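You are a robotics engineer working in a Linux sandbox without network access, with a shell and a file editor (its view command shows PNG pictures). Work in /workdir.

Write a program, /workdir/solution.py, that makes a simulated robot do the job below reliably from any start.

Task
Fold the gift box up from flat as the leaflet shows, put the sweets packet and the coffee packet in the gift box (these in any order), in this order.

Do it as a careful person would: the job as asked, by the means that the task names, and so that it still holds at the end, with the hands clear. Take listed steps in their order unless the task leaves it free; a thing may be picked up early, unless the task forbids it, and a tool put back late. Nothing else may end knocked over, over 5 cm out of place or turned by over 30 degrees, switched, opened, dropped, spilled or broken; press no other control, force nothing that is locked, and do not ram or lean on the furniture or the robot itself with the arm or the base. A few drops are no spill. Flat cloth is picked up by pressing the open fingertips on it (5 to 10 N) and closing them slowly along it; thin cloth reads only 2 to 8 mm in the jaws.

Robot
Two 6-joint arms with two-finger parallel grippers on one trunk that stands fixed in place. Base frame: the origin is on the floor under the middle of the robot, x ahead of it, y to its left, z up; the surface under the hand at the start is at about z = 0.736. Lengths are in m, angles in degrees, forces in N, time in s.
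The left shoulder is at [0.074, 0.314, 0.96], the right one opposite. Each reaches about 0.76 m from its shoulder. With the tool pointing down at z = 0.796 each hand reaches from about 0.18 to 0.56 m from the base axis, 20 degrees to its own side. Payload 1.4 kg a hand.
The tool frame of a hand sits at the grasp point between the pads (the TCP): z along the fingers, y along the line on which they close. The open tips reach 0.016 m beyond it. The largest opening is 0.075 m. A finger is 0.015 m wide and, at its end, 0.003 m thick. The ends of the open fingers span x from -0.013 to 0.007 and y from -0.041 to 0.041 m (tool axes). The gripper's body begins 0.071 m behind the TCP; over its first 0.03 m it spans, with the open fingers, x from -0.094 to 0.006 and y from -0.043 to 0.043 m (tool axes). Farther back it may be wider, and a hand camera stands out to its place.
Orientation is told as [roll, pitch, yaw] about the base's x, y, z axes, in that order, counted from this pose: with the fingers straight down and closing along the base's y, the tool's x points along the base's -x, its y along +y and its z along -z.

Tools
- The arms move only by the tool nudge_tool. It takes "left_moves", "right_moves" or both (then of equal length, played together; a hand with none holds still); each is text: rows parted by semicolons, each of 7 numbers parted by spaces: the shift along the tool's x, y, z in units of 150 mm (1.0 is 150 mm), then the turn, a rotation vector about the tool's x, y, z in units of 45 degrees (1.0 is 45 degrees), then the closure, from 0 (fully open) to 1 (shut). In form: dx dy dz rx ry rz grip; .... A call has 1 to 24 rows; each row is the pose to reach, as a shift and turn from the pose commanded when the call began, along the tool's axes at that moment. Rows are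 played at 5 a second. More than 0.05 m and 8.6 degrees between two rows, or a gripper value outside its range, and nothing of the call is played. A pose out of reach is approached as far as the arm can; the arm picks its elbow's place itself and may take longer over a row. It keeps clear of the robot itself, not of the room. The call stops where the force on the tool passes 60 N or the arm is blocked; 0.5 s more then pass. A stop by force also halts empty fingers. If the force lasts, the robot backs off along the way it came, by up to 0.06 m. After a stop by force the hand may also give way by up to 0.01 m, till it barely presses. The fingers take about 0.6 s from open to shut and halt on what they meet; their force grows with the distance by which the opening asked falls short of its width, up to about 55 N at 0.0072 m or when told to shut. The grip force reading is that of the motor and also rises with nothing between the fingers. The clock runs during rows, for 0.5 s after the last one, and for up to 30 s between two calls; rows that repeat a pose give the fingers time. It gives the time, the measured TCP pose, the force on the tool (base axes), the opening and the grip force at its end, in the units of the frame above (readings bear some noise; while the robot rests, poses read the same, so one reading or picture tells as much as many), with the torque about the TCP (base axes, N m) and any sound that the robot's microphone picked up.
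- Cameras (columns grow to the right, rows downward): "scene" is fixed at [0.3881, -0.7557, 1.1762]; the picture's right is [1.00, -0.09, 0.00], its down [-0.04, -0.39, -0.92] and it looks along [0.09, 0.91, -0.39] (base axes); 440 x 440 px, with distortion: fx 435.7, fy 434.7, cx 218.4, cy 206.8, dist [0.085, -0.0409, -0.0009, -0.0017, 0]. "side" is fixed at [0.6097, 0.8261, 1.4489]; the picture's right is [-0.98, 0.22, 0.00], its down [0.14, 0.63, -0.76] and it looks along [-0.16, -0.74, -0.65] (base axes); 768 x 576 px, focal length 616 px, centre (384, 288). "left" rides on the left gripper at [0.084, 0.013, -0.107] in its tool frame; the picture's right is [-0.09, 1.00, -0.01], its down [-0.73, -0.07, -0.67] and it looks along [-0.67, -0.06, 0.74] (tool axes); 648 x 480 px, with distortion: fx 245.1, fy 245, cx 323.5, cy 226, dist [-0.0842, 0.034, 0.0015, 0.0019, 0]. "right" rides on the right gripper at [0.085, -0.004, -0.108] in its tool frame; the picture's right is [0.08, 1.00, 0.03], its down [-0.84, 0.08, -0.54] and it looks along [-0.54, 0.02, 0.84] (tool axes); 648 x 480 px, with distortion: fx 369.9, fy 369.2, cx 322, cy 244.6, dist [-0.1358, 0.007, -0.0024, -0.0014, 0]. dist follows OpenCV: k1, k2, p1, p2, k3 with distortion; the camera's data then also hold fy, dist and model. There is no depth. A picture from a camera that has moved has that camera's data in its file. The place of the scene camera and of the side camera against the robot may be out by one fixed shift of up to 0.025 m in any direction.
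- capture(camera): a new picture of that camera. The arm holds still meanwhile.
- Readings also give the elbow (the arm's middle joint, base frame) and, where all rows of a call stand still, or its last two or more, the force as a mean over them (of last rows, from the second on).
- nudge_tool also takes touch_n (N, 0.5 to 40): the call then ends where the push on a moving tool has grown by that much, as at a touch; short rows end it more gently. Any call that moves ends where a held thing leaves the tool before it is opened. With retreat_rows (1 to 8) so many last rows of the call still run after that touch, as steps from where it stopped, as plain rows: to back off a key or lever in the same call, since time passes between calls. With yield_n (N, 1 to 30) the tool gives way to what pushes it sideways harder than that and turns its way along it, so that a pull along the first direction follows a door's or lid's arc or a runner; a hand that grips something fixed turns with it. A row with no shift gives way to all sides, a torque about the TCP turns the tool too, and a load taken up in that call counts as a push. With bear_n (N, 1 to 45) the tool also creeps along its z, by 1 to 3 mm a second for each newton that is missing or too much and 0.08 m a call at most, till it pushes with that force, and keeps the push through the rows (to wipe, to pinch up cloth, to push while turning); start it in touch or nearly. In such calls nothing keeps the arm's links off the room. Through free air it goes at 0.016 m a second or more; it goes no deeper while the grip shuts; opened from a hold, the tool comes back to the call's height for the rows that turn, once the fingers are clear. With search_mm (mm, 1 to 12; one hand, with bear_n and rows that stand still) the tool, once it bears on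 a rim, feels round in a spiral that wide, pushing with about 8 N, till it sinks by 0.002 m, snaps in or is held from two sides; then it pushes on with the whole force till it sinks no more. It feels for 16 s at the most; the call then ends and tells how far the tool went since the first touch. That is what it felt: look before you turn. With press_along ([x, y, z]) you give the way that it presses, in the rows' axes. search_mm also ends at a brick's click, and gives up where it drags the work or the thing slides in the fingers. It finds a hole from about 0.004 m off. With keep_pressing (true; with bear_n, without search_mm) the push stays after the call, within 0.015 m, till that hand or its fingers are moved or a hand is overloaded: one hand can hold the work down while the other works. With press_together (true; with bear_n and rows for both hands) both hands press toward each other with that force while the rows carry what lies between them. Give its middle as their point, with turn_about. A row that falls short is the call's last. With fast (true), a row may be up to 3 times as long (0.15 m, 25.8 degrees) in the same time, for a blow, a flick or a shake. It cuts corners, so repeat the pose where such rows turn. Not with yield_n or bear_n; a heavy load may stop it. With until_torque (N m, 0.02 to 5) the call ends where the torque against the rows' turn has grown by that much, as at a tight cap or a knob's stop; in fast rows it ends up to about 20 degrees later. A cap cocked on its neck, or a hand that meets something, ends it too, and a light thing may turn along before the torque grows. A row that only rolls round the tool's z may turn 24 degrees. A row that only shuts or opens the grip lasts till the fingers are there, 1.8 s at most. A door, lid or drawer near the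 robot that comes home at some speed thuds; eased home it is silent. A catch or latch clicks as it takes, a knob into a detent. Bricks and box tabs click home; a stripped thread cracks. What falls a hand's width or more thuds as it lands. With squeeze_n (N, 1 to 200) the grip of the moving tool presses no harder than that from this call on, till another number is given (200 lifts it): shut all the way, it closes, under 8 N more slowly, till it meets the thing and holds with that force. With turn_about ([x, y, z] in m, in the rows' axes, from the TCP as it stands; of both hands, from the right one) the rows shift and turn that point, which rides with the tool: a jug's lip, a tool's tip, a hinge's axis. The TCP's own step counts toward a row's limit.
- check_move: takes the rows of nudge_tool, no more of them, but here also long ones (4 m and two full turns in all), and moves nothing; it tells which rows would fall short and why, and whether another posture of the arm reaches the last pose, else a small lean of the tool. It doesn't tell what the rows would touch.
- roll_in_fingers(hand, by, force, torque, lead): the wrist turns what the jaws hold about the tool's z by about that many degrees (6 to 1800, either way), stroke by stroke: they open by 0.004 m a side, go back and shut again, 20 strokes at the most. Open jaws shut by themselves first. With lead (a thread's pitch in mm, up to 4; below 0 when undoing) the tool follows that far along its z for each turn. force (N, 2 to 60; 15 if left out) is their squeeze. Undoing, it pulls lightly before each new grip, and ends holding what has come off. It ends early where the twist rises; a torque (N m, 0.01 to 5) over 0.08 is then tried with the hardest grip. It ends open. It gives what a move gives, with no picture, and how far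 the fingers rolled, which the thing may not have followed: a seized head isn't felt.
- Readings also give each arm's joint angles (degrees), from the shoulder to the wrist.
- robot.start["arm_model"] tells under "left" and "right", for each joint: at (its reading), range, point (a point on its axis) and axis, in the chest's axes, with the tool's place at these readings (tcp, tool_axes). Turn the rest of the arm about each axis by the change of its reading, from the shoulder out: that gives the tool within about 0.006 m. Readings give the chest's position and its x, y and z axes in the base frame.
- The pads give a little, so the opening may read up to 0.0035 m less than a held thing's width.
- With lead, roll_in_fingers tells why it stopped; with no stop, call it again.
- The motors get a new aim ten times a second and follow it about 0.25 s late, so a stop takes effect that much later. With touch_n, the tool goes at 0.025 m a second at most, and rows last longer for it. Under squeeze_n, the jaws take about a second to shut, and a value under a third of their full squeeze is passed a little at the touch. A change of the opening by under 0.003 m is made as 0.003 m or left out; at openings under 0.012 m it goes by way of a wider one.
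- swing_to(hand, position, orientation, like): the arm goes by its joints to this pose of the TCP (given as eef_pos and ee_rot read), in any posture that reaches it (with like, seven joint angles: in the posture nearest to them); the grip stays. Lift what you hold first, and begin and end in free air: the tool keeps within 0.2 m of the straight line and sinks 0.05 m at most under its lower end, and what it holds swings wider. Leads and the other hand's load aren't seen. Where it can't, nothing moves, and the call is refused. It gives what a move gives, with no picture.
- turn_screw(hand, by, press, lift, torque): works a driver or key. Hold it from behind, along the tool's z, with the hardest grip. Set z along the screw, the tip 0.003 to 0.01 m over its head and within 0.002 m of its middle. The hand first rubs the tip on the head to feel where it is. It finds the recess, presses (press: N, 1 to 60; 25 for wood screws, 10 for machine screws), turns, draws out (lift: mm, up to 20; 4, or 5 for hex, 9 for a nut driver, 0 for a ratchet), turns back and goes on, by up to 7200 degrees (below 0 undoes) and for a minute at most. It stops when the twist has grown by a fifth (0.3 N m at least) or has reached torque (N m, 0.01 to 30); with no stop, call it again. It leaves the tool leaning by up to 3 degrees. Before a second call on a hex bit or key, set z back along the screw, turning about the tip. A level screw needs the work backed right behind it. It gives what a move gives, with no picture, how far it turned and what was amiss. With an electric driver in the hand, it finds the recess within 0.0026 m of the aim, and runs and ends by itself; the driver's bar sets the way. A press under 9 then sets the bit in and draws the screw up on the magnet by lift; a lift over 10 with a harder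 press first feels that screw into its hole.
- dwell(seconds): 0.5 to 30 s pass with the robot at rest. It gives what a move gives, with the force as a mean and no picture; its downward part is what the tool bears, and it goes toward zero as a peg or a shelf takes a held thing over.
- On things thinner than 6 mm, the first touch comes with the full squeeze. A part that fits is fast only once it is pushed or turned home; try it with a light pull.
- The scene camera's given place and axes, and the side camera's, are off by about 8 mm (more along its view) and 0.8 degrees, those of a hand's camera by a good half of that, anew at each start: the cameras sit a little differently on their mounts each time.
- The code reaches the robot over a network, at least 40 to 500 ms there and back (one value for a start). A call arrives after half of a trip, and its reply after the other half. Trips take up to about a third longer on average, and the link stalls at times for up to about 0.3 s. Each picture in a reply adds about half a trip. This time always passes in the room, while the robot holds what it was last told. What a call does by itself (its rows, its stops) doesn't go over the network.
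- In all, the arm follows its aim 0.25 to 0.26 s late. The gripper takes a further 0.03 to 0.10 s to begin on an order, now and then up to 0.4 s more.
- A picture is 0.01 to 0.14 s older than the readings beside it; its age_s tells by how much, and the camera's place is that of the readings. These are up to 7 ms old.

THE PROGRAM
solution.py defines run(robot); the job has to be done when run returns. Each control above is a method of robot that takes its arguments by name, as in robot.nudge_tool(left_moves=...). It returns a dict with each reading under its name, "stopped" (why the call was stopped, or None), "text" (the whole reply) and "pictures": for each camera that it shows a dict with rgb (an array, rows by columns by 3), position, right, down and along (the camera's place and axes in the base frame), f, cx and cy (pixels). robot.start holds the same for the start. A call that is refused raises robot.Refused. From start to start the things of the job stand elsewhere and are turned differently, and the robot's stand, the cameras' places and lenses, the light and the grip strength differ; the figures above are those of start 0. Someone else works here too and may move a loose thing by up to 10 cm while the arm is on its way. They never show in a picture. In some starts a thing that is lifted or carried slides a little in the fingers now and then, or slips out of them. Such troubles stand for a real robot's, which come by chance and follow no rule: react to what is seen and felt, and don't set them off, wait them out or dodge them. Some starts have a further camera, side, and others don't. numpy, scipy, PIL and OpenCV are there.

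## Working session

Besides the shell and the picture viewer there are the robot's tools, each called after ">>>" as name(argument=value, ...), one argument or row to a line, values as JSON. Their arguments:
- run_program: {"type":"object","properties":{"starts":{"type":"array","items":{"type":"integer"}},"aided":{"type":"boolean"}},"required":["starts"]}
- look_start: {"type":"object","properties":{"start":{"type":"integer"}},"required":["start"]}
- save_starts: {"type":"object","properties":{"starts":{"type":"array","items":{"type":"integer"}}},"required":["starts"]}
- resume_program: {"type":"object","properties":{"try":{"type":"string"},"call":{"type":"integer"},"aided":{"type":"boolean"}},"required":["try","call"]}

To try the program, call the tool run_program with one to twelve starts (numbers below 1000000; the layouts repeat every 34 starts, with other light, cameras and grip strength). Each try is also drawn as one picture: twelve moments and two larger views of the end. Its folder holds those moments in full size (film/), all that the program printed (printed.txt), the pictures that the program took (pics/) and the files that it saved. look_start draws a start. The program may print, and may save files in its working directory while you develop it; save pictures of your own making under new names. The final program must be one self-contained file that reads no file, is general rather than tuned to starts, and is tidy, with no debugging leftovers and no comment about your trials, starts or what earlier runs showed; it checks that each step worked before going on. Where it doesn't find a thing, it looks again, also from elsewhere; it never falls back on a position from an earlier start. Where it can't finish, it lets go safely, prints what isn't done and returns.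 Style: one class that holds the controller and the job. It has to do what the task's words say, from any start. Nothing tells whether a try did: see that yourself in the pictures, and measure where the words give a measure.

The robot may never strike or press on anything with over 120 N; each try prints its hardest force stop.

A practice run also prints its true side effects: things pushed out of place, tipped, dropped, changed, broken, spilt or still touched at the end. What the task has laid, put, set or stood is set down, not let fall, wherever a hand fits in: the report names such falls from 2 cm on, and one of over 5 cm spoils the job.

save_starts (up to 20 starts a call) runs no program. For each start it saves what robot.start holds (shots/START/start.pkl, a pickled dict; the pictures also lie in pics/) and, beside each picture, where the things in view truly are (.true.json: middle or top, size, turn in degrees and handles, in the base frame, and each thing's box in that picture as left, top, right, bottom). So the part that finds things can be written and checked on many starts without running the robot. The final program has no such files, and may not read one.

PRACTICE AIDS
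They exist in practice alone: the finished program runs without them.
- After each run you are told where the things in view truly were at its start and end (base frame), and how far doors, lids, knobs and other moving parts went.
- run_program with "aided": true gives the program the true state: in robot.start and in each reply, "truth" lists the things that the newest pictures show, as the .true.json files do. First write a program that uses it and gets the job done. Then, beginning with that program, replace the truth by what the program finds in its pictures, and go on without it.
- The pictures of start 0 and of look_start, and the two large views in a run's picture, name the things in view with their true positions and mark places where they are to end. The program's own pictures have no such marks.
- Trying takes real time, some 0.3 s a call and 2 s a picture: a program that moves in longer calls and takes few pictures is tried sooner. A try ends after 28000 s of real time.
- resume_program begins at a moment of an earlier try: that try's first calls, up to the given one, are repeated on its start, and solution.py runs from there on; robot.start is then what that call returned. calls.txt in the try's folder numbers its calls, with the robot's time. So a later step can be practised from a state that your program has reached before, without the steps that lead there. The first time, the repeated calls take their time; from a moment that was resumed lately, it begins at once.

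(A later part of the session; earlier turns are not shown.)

```bash
cd /workdir && ls && ls runs | tail -8 && wc -l src/*.py dev/*.py && cat src/a_base.py src/b_arms.py
```

```text
dev
pics
runs
shots
solution.py
src
start0
tmp
042_start26
042_start29
042_start33
043_start14
043_start26
043_start33
044_start24
044_start4
   232 src/a_base.py
   241 src/b_arms.py
   289 src/c_sight.py
   258 src/d_setup.py
   221 src/e_fold.py
    82 src/f_job.py
    12 dev/calexp.py
     4 dev/cfg.py
    46 dev/coll.py
    80 dev/ctl.py
    94 dev/devrun.py
    32 dev/dry.py
    55 dev/dry2.py
    13 dev/ed.py
   130 dev/lab.py
   116 dev/lib.py
  1323 dev/prog.py
     7 dev/res.py
    18 dev/show.py
     4 dev/sol_dev.py
     4 dev/sol_old_steps.py
     4 dev/sol_steps.py
   126 dev/steps.py
   126 dev/steps_040.py
    44 dev/steps_a.py
    76 dev/vis.py
  3637 total
"""Folds the flat gift box up and puts the sweets packet and the coffee packet into it.

Lengths are in mm, angles in degrees and forces in N. The box frame lies on the table under the
middle of the box's floor: x runs across the box away from the robot, y along it to the left.
A side (of the box, and the hand that works there) is LEFT or RIGHT, a long wall is NEAR or FAR.
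"""
from itertools import product
from types import SimpleNamespace

import cv2
import numpy as np
from scipy.spatial.transform import Rotation

LEFT, RIGHT = SIDES = 1, -1
NEAR, FAR = WALLS = -1, 1
SIDE_NAME = {LEFT: "left", RIGHT: "right"}
WALL_NAME = {NEAR: "near", FAR: "far"}
X, Y, Z = np.eye(3)
RAD = np.pi / 180

# The arms: what each joint yields to a load, and how far it trails its aim by friction.
MOVING_JOINTS = [0, 1, 3, 4, 5, 6]
STIFFNESS = np.array([80, 80, 80, 20, 10, 10]) * 1000 * RAD ** 2
TRAIL_UP = np.array([0.42, 1.0, 0.95, 1.3, 1.22, 1.0])
TRAIL_DOWN = -np.array([0.42, 1.65, 1.05, 1.5, 1.25, 1.1])
OPEN = 75
TIP = 16 * Z
TIP_CORNERS = np.array([(5.5, -39.5, 14.5), (5.5, 39.5, 14.5)])
TABLE_HEIGHT = 736

# The blank: where its creases lie, and how far its flaps reach.
CARD = 3
WALL_CREASE, WALL_HEIGHT = 66.5, 58.5
EAR_CREASE = 104.8
END_CREASE, END_HEIGHT, END_TOP = 108.3, 58, 6.7

PACKETS = {"sweets": (95, 50, 30), "coffee": (86, 48, 34)}


def sin(angle):
    return np.sin(angle * RAD)


def cos(angle):
    return np.cos(angle * RAD)


def tan(angle):
    return np.tan(angle * RAD)


def length(vectors):
    return np.linalg.norm(vectors, axis=-1)


def unit(vectors):
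    return vectors / (length(vectors)[..., None] + 1e-12)


def rot(vector):
    """The matrix of a turn about a vector, by as many degrees as it is long."""
    return cv2.Rodrigues(np.asarray(vector, float) * RAD)[0]


def rot_vector(turn):
    return Rotation.from_matrix(turn).as_rotvec(degrees=True)


def pose(place, turn=np.eye(3)):
    frame = np.eye(4)
    frame[:3, :3], frame[:3, 3] = turn, place
    return frame


def pose_from_axes(metres, axes):
    left, _, right = np.linalg.svd(np.transpose(axes))
    return pose(np.multiply(metres, 1000), left @ right)


def inverse(frame):
    return pose(-frame[:3, :3].T @ frame[:3, 3], frame[:3, :3].T)


def carry(frame, points):
    return np.asarray(points) @ frame[:3, :3].T + frame[:3, 3]


def hinged(point, vector):
    """The motion of a turn about a line through a point."""
    turn = rot(vector)
    return pose(point - turn @ point, turn)


def difference(first, second):
    """Shift and turn from one pose to another, in the axes of the first."""
    change = inverse(first) @ second
    return change[:3, 3], rot_vector(change[:3, :3])


def between(first, second, share):
    shift, turn = difference(first, second)
    return first @ pose(shift * share, rot(turn * share))


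def slide_twists(axes):
    return np.hstack([axes, np.zeros_like(axes)])


def turn_twists(points, axes):
    return np.hstack([np.cross(points, axes), axes]) * RAD


def wrenches(points, forces):
    """Forces at points, in the form whose product with a twist is the work done along it."""
    return np.hstack([forces, np.cross(points, forces)])


def facing(yaw, pitch=0):
    """A tool orientation: fingers down, then pitched away from the hand's camera."""
    return rot(yaw * Z) @ rot(-pitch * Y) @ np.diag([-1.0, 1, -1])


def across(side, pitch=20):
    """The orientation in which a hand's jaws close across the box, its camera on its own side."""
    return facing(-side * 90, pitch)


def fingertip(finger, opening):
    return TIP + finger * opening / 2 * Y


def key(place, turn, opening=None, force=(0, 0, 0), point=TIP):
    """A way point: a point of the tool at a place, where it pushes with a force."""
    return SimpleNamespace(pose=pose(place - turn @ point, turn), opening=opening,
                           force=np.array(force, float), point=point)


def changed(original, **changes):
    return SimpleNamespace(**{**vars(original), **changes})


def raised(way_point, height, **changes):
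    """A way point moved straight up, without its push."""
    return changed(way_point, pose=pose(height * Z) @ way_point.pose, force=0 * Z, **changes)


def blank_panels():
    """The panels of the flat blank, each with its outline and the crease to its parent."""
    panels = {}

    def add(name, parent, point, axis, outline, mirror):
        corners = cv2.convexHull(np.float32(outline) * np.float32(mirror))[:, 0]
        panels[name] = SimpleNamespace(
            parent=parent, point=point + CARD / 2 * Z, axis=axis,
            corners=np.c_[corners, np.full(len(corners), CARD / 2)],
            creases=panels[parent].creases + [name] if parent else [])

    def strip(start, end, half_width, end_half_width):
        return [(-half_width, start), (half_width, start), (end_half_width, end), (-end_half_width, end)]

    add("floor", None, 0 * Z, Z, strip(-END_CREASE, END_CREASE, WALL_CREASE, WALL_CREASE), (1, 1))
    for wall in WALLS:
        outline = list(product((WALL_CREASE, WALL_CREASE + WALL_HEIGHT), (-105.5, 105.5)))
        add(("wall", wall), "floor", wall * WALL_CREASE * X, -wall * Y, outline, (wall, 1))
        for side in SIDES:
            outline = [(70, 105), (123, 105), (120.5, 144), (107, 168), (70, 168)]
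            add(("ear", wall, side), ("wall", wall), side * EAR_CREASE * Y, side * X, outline, (wall, side))
    for side in SIDES:
        parent, start = "floor", END_CREASE
        for part, size, widths in (("outer", END_HEIGHT, (67.5, 67.5)), ("top", END_TOP, (64, 64)),
                                   ("inner", 57.5, (64, 61.5))):
            add((part, side), parent, side * start * Y, side * X, strip(start, start + size, *widths), (1, side))
            parent, start = (part, side), start + size
    return panels


def rim_points(panels, spacing=7):
    """Points along the rims of all panels, with their directions and whether the card is cut there."""
    rows = []
    for index, (name, panel) in enumerate(panels.items()):
        creases = [other for other in panels.values() if other is panel or other.parent == name]
        for start, end in zip(panel.corners, np.roll(panel.corners, -1, axis=0)):
            count = int(length(end - start) / spacing)
            cut = all(length(np.cross((start + end) / 2 - crease.point, crease.axis)) > 2 for crease in creases)
            rows += [(start + (end - start) * (i + 0.5) / count, unit(end - start), index, cut)
                     for i in range(count)]
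    place, along, panel, cut = map(np.array, zip(*rows))
    return SimpleNamespace(place=place, along=along, panel=panel, cut=cut)


def estimate_layout(panels):
    """Where each estimated quantity lies in the state vector, and how uncertain it is at first."""
    spreads = {"box": [100, 100, 30], "table": [8]}
    spreads.update({name: [0.3] for name, panel in panels.items() if panel.parent})
    for side in SIDES:
        spreads["mount", side] = [3.5, 3.5, 6] + [0.45] * 3
        spreads["offsets", side] = [0.8, 0.8, 1.2, 2.2, 2, 2]
        spreads["play", side] = [0.22, 0.18, 0.22, 0.3, 0.3, 0.3]
    for camera in ("scene", "side"):
        spreads["mount", camera] = [16] * 3 + [0.8] * 3
    ends = np.cumsum([len(spread) for spread in spreads.values()])
    slots = {name: np.arange(end - len(spread), end) for (name, spread), end in zip(spreads.items(), ends)}
    return slots, np.concatenate(list(spreads.values()))


PANELS = blank_panels()
RIM = rim_points(PANELS)
SLOT, FIRST_SPREAD = estimate_layout(PANELS)


def project(view, camera, points):
    """The pixels of points for a camera frame; points out of the lens's field land far outside."""
    x, y, depth = np.moveaxis(carry(inverse(camera), points), -1, 0)
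    x, y = x / np.maximum(depth, 1), y / np.maximum(depth, 1)
    k1, k2, p1, p2, k3 = view.distortion
    r2 = x * x + y * y
    gain = 1 + k1 * r2 + k2 * r2 ** 2 + k3 * r2 ** 3
    bent = np.stack([x * gain + 2 * p1 * x * y + p2 * (r2 + 2 * x * x),
                     y * gain + 2 * p2 * x * y + p1 * (r2 + 2 * y * y)], axis=-1)
    in_field = (depth > 10) & (r2 < 3.5) & (1 + 3 * k1 * r2 + 5 * k2 * r2 ** 2 > 0.15)
    return np.where(in_field[..., None], view.centre + view.focal * bent, -1000)


def sample(image, pixels):
    """The values of an image on a two-dimensional array of pixels; zero outside it."""
    return cv2.remap(np.asarray(image, np.float32), pixels.astype(np.float32), None, cv2.INTER_LINEAR)


def disc(radius):
    return cv2.getStructuringElement(cv2.MORPH_ELLIPSE, (2 * int(radius) + 1,) * 2)


class GiftBoxPacker:
    """The controller of both arms, the estimate of what lies where, and the job."""

    def __init__(self, robot):
        self.robot = robot
        self.reading = robot.start
        self.arms = {side: self.describe_arm(side) for side in SIDES}
        self.fixed_cameras = [name for name in ("scene", "side") if name in robot.start["pictures"]]
        self.state = np.zeros(len(FIRST_SPREAD))
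        self.state[SLOT["table"]] = TABLE_HEIGHT
        self.covariance = np.diag(FIRST_SPREAD ** 2)
        self.whites = {}
        self.doubts = {}
        self.views = []
        self.packets = {}
        self.table_edge = None
        self.holder = None
        self.clicks = 0
        self.locked = set()
        for side in SIDES:
            self.take_up_reading(side)

    # ---------------------------------------------------------------- kinematics

    def describe_arm(self, side):
        model = self.robot.start["arm_model"][SIDE_NAME[side]]
        picture = self.robot.start["pictures"][SIDE_NAME[side]]
        chest = np.array(self.robot.start["chest position"])
        angles, limits, points, axes = (np.array(model[name], float)[MOVING_JOINTS]
                                        for name in ("at", "range", "point", "axis"))
        camera = pose_from_axes(picture["position"], [picture[name] for name in ("right", "down", "along")])
        return SimpleNamespace(angles=angles, limits=limits.T, points=(points + chest) * 1000, axes=unit(axes),
                               tool=pose_from_axes(model["tcp"] + chest, model["tool_axes"]),
                               camera=inverse(self.read_pose(side)) @ camera,
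                               bias=np.zeros(6), trail=np.zeros(6), opening=OPEN)

    def forward(self, side, joints):
        """The tool pose at these joint angles, and the twist of each joint."""
        arm = self.arms[side]
        frame, points, axes = np.eye(4), [], []
        for point, axis, angle in zip(arm.points, arm.axes, joints - arm.angles):
            points.append(carry(frame, point))
            axes.append(frame[:3, :3] @ axis)
            frame = frame @ hinged(point, axis * angle)
        return frame @ arm.tool, turn_twists(points, axes)

    def backward(self, side, goal, joints, margin=3):
        """The joint angles near the given ones that come closest to a pose, and by how much they miss."""
        low, high = self.arms[side].limits + np.outer((1, -1), (1, 1, 4, 1, 1, 1)) * margin
        joints = np.clip(joints, low, high)
        for _ in range(40):
            tool, twists = self.forward(side, joints)
            error = np.r_[goal[:3, 3] - tool[:3, 3], rot_vector(goal[:3, :3] @ tool[:3, :3].T)]
            slope = np.hstack([twists[:, :3] + np.cross(twists[:, 3:], tool[:3, 3]), twists[:, 3:] / RAD])
            damping = 5e-4 * (1 + length(error) ** 1.5) * np.eye(6)
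            step = np.linalg.solve(slope @ slope.T + damping, slope @ error)
            slope[(joints <= low) & (step < 0) | (joints >= high) & (step > 0)] = 0
            step = np.linalg.solve(slope @ slope.T + damping, slope @ error)
            if np.abs(step).max() < 0.002:
                break
            joints = np.clip(joints + step * min(1, 23 / np.abs(step).max()), low, high)
        return joints, length(error)

    def posture(self, side, goal):
        """Like backward, from the postures in which the arm works over the table."""
        options = []
        for wrist in (0, -90, 90):
            options.append(self.backward(side, goal, np.array([-side * 25, 50, 50, 30, 90, wrist])))
            if options[-1][1] < 0.2:
                break
        return min(options, key=lambda option: option[1])

    def reaches(self, side, *way_points):
        return all(self.posture(side, way_point.pose)[1] < 1 for way_point in way_points)

    def leaning(self, side, turn, places, point=TIP):
        """An orientation, leant outward by as little as lets the hand reach all these places."""
        outward = unit((places[0] - self.arms[side].points[0]) * (1, 1, 0))
        for lean in range(0, 61, 6):
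            leant = rot(lean * np.cross(outward, Z)) @ turn
            if self.reaches(side, *(key(place + 12 * outward, leant, point=point) for place in places)):
                return leant
        raise RuntimeError(f"the {SIDE_NAME[side]} hand does not reach that far")

    def read(self, side, quantity):
        return np.array(self.reading[f"{SIDE_NAME[side]}_{quantity}"], float)

    def read_pose(self, side):
        turn = Rotation.from_euler("xyz", self.read(side, "ee_rot"), degrees=True).as_matrix()
        return pose(self.read(side, "eef_pos") * 1000, turn @ facing(0))

    def read_joints(self, side):
        return self.backward(side, self.read_pose(side), self.read(side, "joint angles")[MOVING_JOINTS], 0)[0]

    def width(self, side):
        return float(self.read(side, "width")) * 1000

    def offsets(self, side):
        """What has to be added to an arm's joint readings to give the true angles."""
        return self.state[SLOT["offsets", side]]

    def tool(self, side):
        """Where the tool truly is."""
        return self.forward(side, self.read_joints(side) + self.offsets(side))[0]

    def aim(self, side, **changes):
        """The way point that a hand was last sent to."""
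        arm = self.arms[side]
        last = SimpleNamespace(pose=self.forward(side, arm.goal + self.offsets(side))[0],
                               opening=arm.opening, force=arm.force, point=arm.point)
        return changed(last, **changes)

    def lag(self, side):
        return carry(self.aim(side).pose, TIP) - carry(self.tool(side), TIP)

    # ---------------------------------------------------------------- motion

    def take_up_reading(self, side):
        """Goes on from where an arm is, when it is not known how far its last order was played."""
        arm = self.arms[side]
        arm.goal = self.read_joints(side)
        arm.motors = arm.goal + arm.bias + 0.7 * arm.trail
        arm.push, arm.force, arm.point = np.zeros(6), 0 * Z, TIP

    def plan(self, side, way_points):
        """Motor aims that lead the joints by their friction and by what the wanted push bends them."""
        arm = changed(self.arms[side])
        reached = self.read_joints(side) + arm.push
        arm.trail = np.clip(arm.motors - arm.bias - reached, TRAIL_DOWN, TRAIL_UP)
        orders = [self.aim(side, pose=self.forward(side, arm.motors)[0])]
        for way_point in way_points:
            joints, miss = self.backward(side, way_point.pose, arm.goal + self.offsets(side))
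            if miss > 20:
                raise RuntimeError(f"a pose is out of the {SIDE_NAME[side]} arm's reach")
            tool, twists = self.forward(side, joints)
            arm.goal = joints - self.offsets(side)
            arm.opening, arm.force, arm.point = way_point.opening, way_point.force, way_point.point
            arm.push = twists @ wrenches(carry(tool, arm.point), arm.force) / STIFFNESS
            travel = arm.goal + arm.push - reached
            moving = np.abs(travel) > 0.08
            arm.trail = np.where(moving, np.where(travel > 0, TRAIL_UP, TRAIL_DOWN), arm.trail)
            reached = reached + travel * moving
            arm.motors = np.clip(arm.goal + arm.push + arm.trail + arm.bias, *(arm.limits + [[0.6], [-0.6]]))
            orders.append(changed(way_point, pose=self.forward(side, arm.motors)[0]))
        return arm, orders

    @staticmethod
    def subdivide(paths, step, turn_step, force_step):
        """Cuts the legs of both hands' paths into equally many short pieces."""
        pieces = {side: [] for side in paths}
        for leg in range(max(map(len, paths.values())) - 1):
            legs = {side: (path + path[-1:] * (leg + 2))[leg:leg + 2] for side, path in paths.items()}
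            count = max(np.max(length([*difference(start.pose, end.pose), end.force - start.force])
                               / (step, turn_step, force_step)) for start, end in legs.values())
            for (side, (start, end)), share in product(legs.items(), np.linspace(0, 1, int(count) + 2)[1:]):
                pieces[side].append(SimpleNamespace(
                    pose=between(start.pose, end.pose, share),
                    **{name: (1 - share) * getattr(start, name) + share * getattr(end, name)
                       for name in ("opening", "force", "point")}))
        return pieces

    def move_both(self, paths, step=25, turn_step=6, force_step=4, hold=0, free=False, **options):
        """Leads the hands through their way points; a free move teaches what the joints fall short by."""
        whole = {side: [self.aim(side)] for side in paths}
        for side, path in paths.items():
            for way_point in path:
                kept = way_point.opening is None
                whole[side].append(changed(way_point, opening=whole[side][-1].opening) if kept else way_point)
        before = {side: self.read_joints(side) for side in paths}
        plans = {side: self.plan(side, pieces)
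                 for side, pieces in self.subdivide(whole, step, turn_step, force_step).items()}
        self.arms.update({side: arm for side, (arm, _) in plans.items()})
        self.play({side: orders + orders[-1:] * hold for side, (_, orders) in plans.items()}, options)
        for side in paths if free else ():
            arm, joints = self.arms[side], self.read_joints(side)
            arm.bias = arm.bias + 0.7 * np.clip(arm.goal - joints, -1.7, 1.7) * (np.abs(joints - before[side]) > 0.3)

    def play(self, orders, options):
        """Sends motor aims to the robot, the first of each hand being the one that it holds now."""
        rows = {side: orders[side][:1] + pieces for side, pieces in self.subdivide(orders, 48, 8.3, np.inf).items()}
        for first in range(0, max(map(len, rows.values())) - 1, 24):
            moves = {}
            for side, path in rows.items():
                lines = []
                for row in path[first + 1:first + 25]:
                    shift, turn = difference(path[first].pose, row.pose)
                    numbers = *(shift / 150), *(turn / 45), np.clip(1 - row.opening / OPEN, 0, 1)
                    lines.append(" ".join(f"{number:.5f}" for number in numbers))
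                moves[f"{SIDE_NAME[side]}_moves"] = "; ".join(lines)
            try:
                self.reading = self.robot.nudge_tool(**moves, **options)
                text = self.reading["text"]
                self.clicks += text.partition("heard:")[2].partition("\n")[0].count("click")
                trouble = self.reading["stopped"] or "out of reach" in text and "a move fell short"
            except self.robot.Refused as refusal:
                trouble = f"a move was refused: {refusal}"
            if trouble:
                for side in rows:
                    self.take_up_reading(side)
                raise RuntimeError(trouble)

    def move(self, side, *way_points, **options):
        self.move_both({side: way_points}, **options)

    def travel(self, goals):
        """Through free air: the fingertips go straight, the wrists turn as their joints allow."""
        paths = {}
        for side, goal in goals.items():
            joints = self.arms[side].goal + self.offsets(side), self.posture(side, goal.pose)[0]
            tips = carry(self.aim(side).pose, TIP), carry(goal.pose, TIP)
            paths[side] = [key(tip, self.forward(side, angles)[0][:3, :3], goal.opening)
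                           for tip, angles in zip(np.linspace(*tips, 6)[1:-1], np.linspace(*joints, 6)[1:-1])]
            paths[side].append(goal)
        self.move_both(paths, step=40, turn_step=8, hold=1, squeeze_n=200)

    def grip(self, side, opening, **options):
        """Opens or shuts the jaws, and waits until they have come to rest."""
        for _ in range(8):
            before = self.width(side)
            self.move(side, self.aim(side, opening=opening), hold=2, **options)
            if min(abs(self.width(side) - before), abs(self.width(side) - opening)) < 1.5:
                break

    def rise(self, side, height, **changes):
        """Takes the fingertips straight up to a height over the table, if they are lower."""
        missing = self.table() + height - carry(self.aim(side).pose, TIP)[2]
        self.move(side, raised(self.aim(side), max(missing, 0), **changes))

    def synchronise(self, side):
        """Gives an arm in free air an absolute aim, which the later relative moves count from."""
        arm = self.arms[side]
        joints = self.read_joints(side)
        goal = self.forward(side, joints)[0]
        angles = Rotation.from_matrix(goal[:3, :3] @ facing(0)).as_euler("xyz", degrees=True)
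        try:
            self.reading = self.robot.swing_to(hand=SIDE_NAME[side], position=(goal[:3, 3] / 1000).tolist(),
                                               orientation=angles.tolist())
        except self.robot.Refused:
            return
        arm.goal, arm.motors, arm.bias = joints, joints, np.zeros(6)
```

```bash
cd /workdir && cat src/d_setup.py
```

```text
    # ---------------------------------------------------------------- looking

    def free_sides(self):
        return [side for side in SIDES if not self.holder or self.holder[0] != side]

    def lookout(self, side, x, y, turn, distance=200):
        """The way point from which a hand's camera sees a spot of the table beside the fingers."""
        spot, in_view = np.array([x, y, self.table()]), np.array([47 - 0.36 * distance, 0, distance])
        return key(spot, self.leaning(side, turn, [spot], in_view), OPEN, point=in_view)

    def withdraw(self, goals):
        for side in goals:
            if carry(self.aim(side).pose, TIP)[2] < self.table() + 70:
                self.rise(side, 90)
        self.travel(goals)

    def stand_aside(self, side):
        self.withdraw({side: self.lookout(side, 390, side * 200, across(side))})

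    def take_views(self, turn=across, ahead=0, apart=110, distance=200):
        """Brings the free hands' cameras to bear on the box and takes pictures with all cameras."""
        x, y = np.clip(self.place()[:2], (340, -120), (470, 120))
        self.withdraw({side: self.lookout(side, x + ahead, y + side * apart, turn(side), distance)
                       for side in self.free_sides()})
        self.views = [self.capture(name) for name in self.fixed_cameras + self.free_sides()]

    def look(self, **viewpoint):
        """Brings the estimate of the box up to date; failing that, searches widely from elsewhere."""
        self.take_views(**viewpoint)
        if self.locate_box() > 0.55:
            return
        for ahead in (-40, 40):
            self.take_views(lambda side: facing(0, 10), ahead, 150)
            for crease in list(PANELS)[1:]:
                if self.angle(*crease) > 3:
                    self.doubt([crease], [self.angle(*crease)], range(0, 120, 4))
            if self.locate_box(240, 88) > 0.45:
                return
        raise RuntimeError("the box is not to be seen")

    def calibrate(self):
        """Finds the blank, and learns from it how the cameras and the joint readings are off."""
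        for side in SIDES:
            self.synchronise(side)
        self.assume("box", (420, 0, 0), (100, 100, 30))
        self.views = [self.view(name, self.robot.start["pictures"][name]) for name in self.fixed_cameras]
        for ahead, apart in ((0, 130), (-60, 200), (60, 200)):
            self.state[SLOT["box"]] = self.match_box(self.views, 260, 90)[0]
            state, covariance = self.state.copy(), self.covariance.copy()
            self.take_views(lambda side: facing(0, 10), ahead, apart)
            if self.locate_box(aligning=True) > 0.55:
                break
            self.state, self.covariance = state, covariance
        else:
            raise RuntimeError("the flat box is not to be seen")
        self.look(turn=lambda side: facing(-side * 45, 28), ahead=50, apart=70, distance=130)
        self.look(turn=lambda side: rot(-side * 30 * X) @ facing(0), ahead=-40, apart=110, distance=140)
        self.look(turn=lambda side: facing(-side * 60), apart=130, distance=110)
        self.look()

    def find_packet(self, name):
        """Finds a packet in the newest views, or else by looking over the table."""
        for x, y in [(None, None)] * bool(self.views) + [(430, 290), (300, 250), (520, 200)]:
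            if x:
                self.withdraw({side: self.lookout(side, x, side * y, facing(0, 10)) for side in SIDES})
                self.views = [self.capture(camera) for camera in (*self.fixed_cameras, *SIDES)]
            places = [self.locate_packet(name, self.views, (440, side * 290, 0), 310) for side in SIDES]
            place, score = max(places, key=lambda found: found[1])
            if score > 0.3 * len(self.views):
                self.packets[name] = place
                return
        raise RuntimeError(f"the {name} packet is not to be seen")

    def feel_table_edge(self):
        """Feels from what distance on there is table in front of the robot."""
        corners = carry(self.on_table(self.place()), np.vstack([panel.corners for panel in PANELS.values()]))
        resting = np.vstack([corners, *self.packets.values()])
        self.table_edge = np.min(resting[:, 0] + 0.18 * np.abs(resting[:, 1]))
        self.stand_aside(LEFT)
        for x in range(250, int(self.table_edge) - 10, 20):
            probe = key(np.array([x, 0, self.table()]), across(RIGHT), 0)
            if any(length(place[:2] - (x, 0)) < 95 for place in self.packets.values()):
                continue
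            self.travel({RIGHT: raised(probe, 45)})
            self.move(RIGHT, raised(probe, 12), free=True)
            self.move(RIGHT, raised(probe, -16), step=6, hold=1)
            touched = self.lag(RIGHT)[2] > 7
            self.rise(RIGHT, 45)
            if touched:
                self.table_edge = x
                break

    # ---------------------------------------------------------------- making room

    def catch_up(self, sides):
        """Pulls harder until hands that drag something over the table have got to their aims."""
        for _ in range(5):
            lags = {side: self.lag(side) * (1, 1, 0) for side in sides}
            self.note("drag", list(sides)[0])
            if max(map(length, lags.values())) < 5:
                break
            self.move_both({side: [self.aim(side, force=self.arms[side].force + np.clip(0.25 * lag, -3, 3))]
                            for side, lag in lags.items()}, hold=2)

    def slide(self, tracks, press, turn):
        """Presses shut fingertips on something and draws it along each hand's track."""
        paths = {}
        for side, track in tracks.items():
            leant = self.leaning(side, turn(side), track[[0, -1]])
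            pulls = 0.5 * unit(np.gradient(track, axis=0))
            paths[side] = [key(place, leant, 0, press * (pull - Z)) for place, pull in zip(track, pulls)]
        self.withdraw({side: raised(path[0], 75) for side, path in paths.items()})
        self.move_both({side: [raised(path[0], 12)] for side, path in paths.items()}, free=True)
        self.move_both({side: [changed(path[0], force=-press * Z), *path] for side, path in paths.items()},
                       step=10, force_step=3, hold=1)
        self.catch_up(tracks)
        self.move_both({side: [changed(path[-1], force=-press * Z), raised(path[-1], 0), raised(path[-1], 75)]
                        for side, path in paths.items()})

    def station(self, y=0):
        """The place at which the box is worked on: within easy reach, its floor on the table."""
        return np.array([np.clip(self.table_edge + 70, 390, 450), y, 0])

    def wall_station(self):
        """The farther out the box has to stay, the nearer to the right hand it lies for its walls."""
        return self.station(-2.5 * (self.station()[0] - 390))

    def next_stroke(self, place):
        """Where one stroke takes the blank; while much turning is left, it is kept near the robot."""
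        strokes = 1 + int(abs(place[2]) / 35)
        goal = place + (self.wall_station() - place) / strokes
        if strokes > 1:
            goal[0] = min(place[0], max(340, self.table_edge + 100))
        return goal

    def is_at(self, station, distance=15, turn=6):
        return length((self.place() - station)[:2]) < distance and abs(self.place()[2]) < turn

    def stroke(self):
        """Draws and turns the box toward its station with a fingertip of each hand."""
        places = np.linspace(self.place(), self.next_stroke(self.place()), 7)
        spoke = rot(-places[3, 2] * Z) @ Y * 90
        self.slide({side: np.array([carry(self.on_table(place), side * spoke + CARD * Z) for place in places])
                    for side in SIDES}, 6, lambda side: facing(-side * 70, 15))
        self.state[SLOT["box"]] = places[-1]
        self.look()

    def in_the_way(self, name, place, margin=0):
        """Whether a packet lies where the hands work or where the blank will sweep."""
        outline = carry(self.on_table(place), np.array(list(product((-0.5, 0, 0.5), repeat=3))) * PACKETS[name])
        way = [self.place()]
        for _ in range(3):
            way += list(np.linspace(way[-1], self.next_stroke(way[-1]), 5)[1:])
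        swept = np.vstack([carry(self.on_table(passed), RIM.place[::3]) for passed in way])
        return np.abs(outline[:, 1]).min() < 315 + margin or length(outline[:, None] - swept).min() < 12 + margin

    def put_aside(self, name):
        side = self.pick_up(name)
        x = max(390, self.table_edge + 130)
        spots = [np.array([x, side * y, 0]) for y in range(368, 470, 15)]
        spot = next((spot for spot in spots if not self.in_the_way(name, spot, 15)), spots[-1])
        start = self.packets[name]
        corner = np.array([x, start[1], start[2]] if start[0] > x else [start[0], spot[1], start[2]])
        self.bring(name, side, [(corner, 10), (spot, 10)])
        self.set_down(name, side, spot, 0)

    # ---------------------------------------------------------------- the packets

    def grasp(self, side, place):
        """A way point with the jaws astride a packet, if the hand reaches one; turns the place to match."""
        bearing = np.arctan2(*(place - self.arms[side].points[0])[1::-1]) / RAD
        place[2] = (place[2] - bearing + 90) % 180 - 90 + bearing
        for pitch in (20, 10, 0, 30):
            way_point = key(np.r_[place[:2], self.table() + 9], facing(place[2], pitch), OPEN)
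            if self.reaches(side, way_point, raised(way_point, 80)):
                return way_point
        return None

    def pull_nearer(self, name, side):
        top = np.r_[self.packets[name][:2], self.table() + PACKETS[name][2]]
        way = (self.arms[side].points[0] - top) * (1, 1, 0)
        self.slide({side: np.linspace(top, top + unit(way) * (length(way) - 460), 4)}, 5, lambda side: facing(-side * 60, 15))
        self.views = []
        self.find_packet(name)

    def look_under_hand(self, name, side):
        """Finds a packet anew with the camera of the hand over it; tells how far it was from its place."""
        self.state[SLOT["play", side]] = 0
        before = self.packets[name]
        self.packets[name], score = self.locate_packet(name, [self.capture(side)], before, 40)
        if score < 0.55:
            self.views = []
            self.find_packet(name)
            return np.inf
        return length((self.packets[name] - before)[:2])

    def pick_up(self, name):
        """Takes hold of a packet, and tells with which hand."""
        for _ in range(6):
            side = LEFT if self.packets[name][1] > 0 else RIGHT
            grasp = self.grasp(side, self.packets[name])
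            self.stand_aside(-side)
            if not grasp:
                self.pull_nearer(name, side)
                continue
            self.withdraw({side: self.lookout(side, 400, self.packets[name][1], facing(0, 10))})
            self.travel({side: raised(grasp, 65)})
            if self.look_under_hand(name, side) < 15 and self.grasp(side, self.packets[name]):
                break
        else:
            raise RuntimeError(f"the {name} packet cannot be reached")
        grasp = self.grasp(side, self.packets[name])
        self.travel({side: raised(grasp, 55)})
        self.move(side, raised(grasp, 36), free=True)
        self.move(side, raised(grasp, 10), step=8, hold=1)
        if self.lag(side)[2] > 6:
            raise RuntimeError(f"a finger came down on the {name} packet")
        self.move(side, grasp, step=8)
        self.grip(side, 0, squeeze_n=12)
        self.note("gripped", side)
        if self.width(side) < 20:
            raise RuntimeError(f"the {name} packet is not in the jaws")
        self.carried = inverse(self.on_table(self.packets[name])) @ grasp.pose
        return side

    def bring(self, name, side, stops, **options):
        """Carries the held packet through places, each at its height over the table."""
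        self.move(side, *(self.aim(side, pose=pose(height * Z) @ self.on_table(place) @ self.carried)
                          for place, height in stops), **options)
        self.packets[name] = np.array(stops[-1][0], float)
        if self.width(side) < 20:
            raise RuntimeError(f"the {name} packet has slipped out")

    def set_down(self, name, side, place, height):
        self.bring(name, side, [(place, height - 4)], step=5, hold=1)
        self.note("set down", side)
        self.grip(side, min(OPEN, self.width(side) + 16))
        self.rise(side, 75)
        self.grip(side, OPEN)
        self.look_under_hand(name, side)

    def in_box(self, name):
        x, y, _ = carry(inverse(self.on_table(self.place())), self.packets[name])
        return abs(x) < WALL_CREASE - 20 and abs(y) < END_CREASE - 25

    def pack(self, name):
        """Lays a packet across the box, in the half that is free."""
        side = half = self.pick_up(name)
        box = self.on_table(self.place())
        for other in PACKETS:
            if other != name and self.in_box(other):
                half = -np.sign(carry(inverse(box), self.packets[other])[1])
        beside, inside = (np.r_[carry(box, y * Y)[:2], self.place()[2]] for y in (side * 190, half * 45))
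        self.bring(name, side, [(np.r_[beside[0], self.packets[name][1:]], 10), (beside, 10), (beside, 78)])
        self.bring(name, side, [(inside, 78)], free=True)
        self.bring(name, side, [(inside, 12)], step=12)
        self.set_down(name, side, inside, CARD)
```

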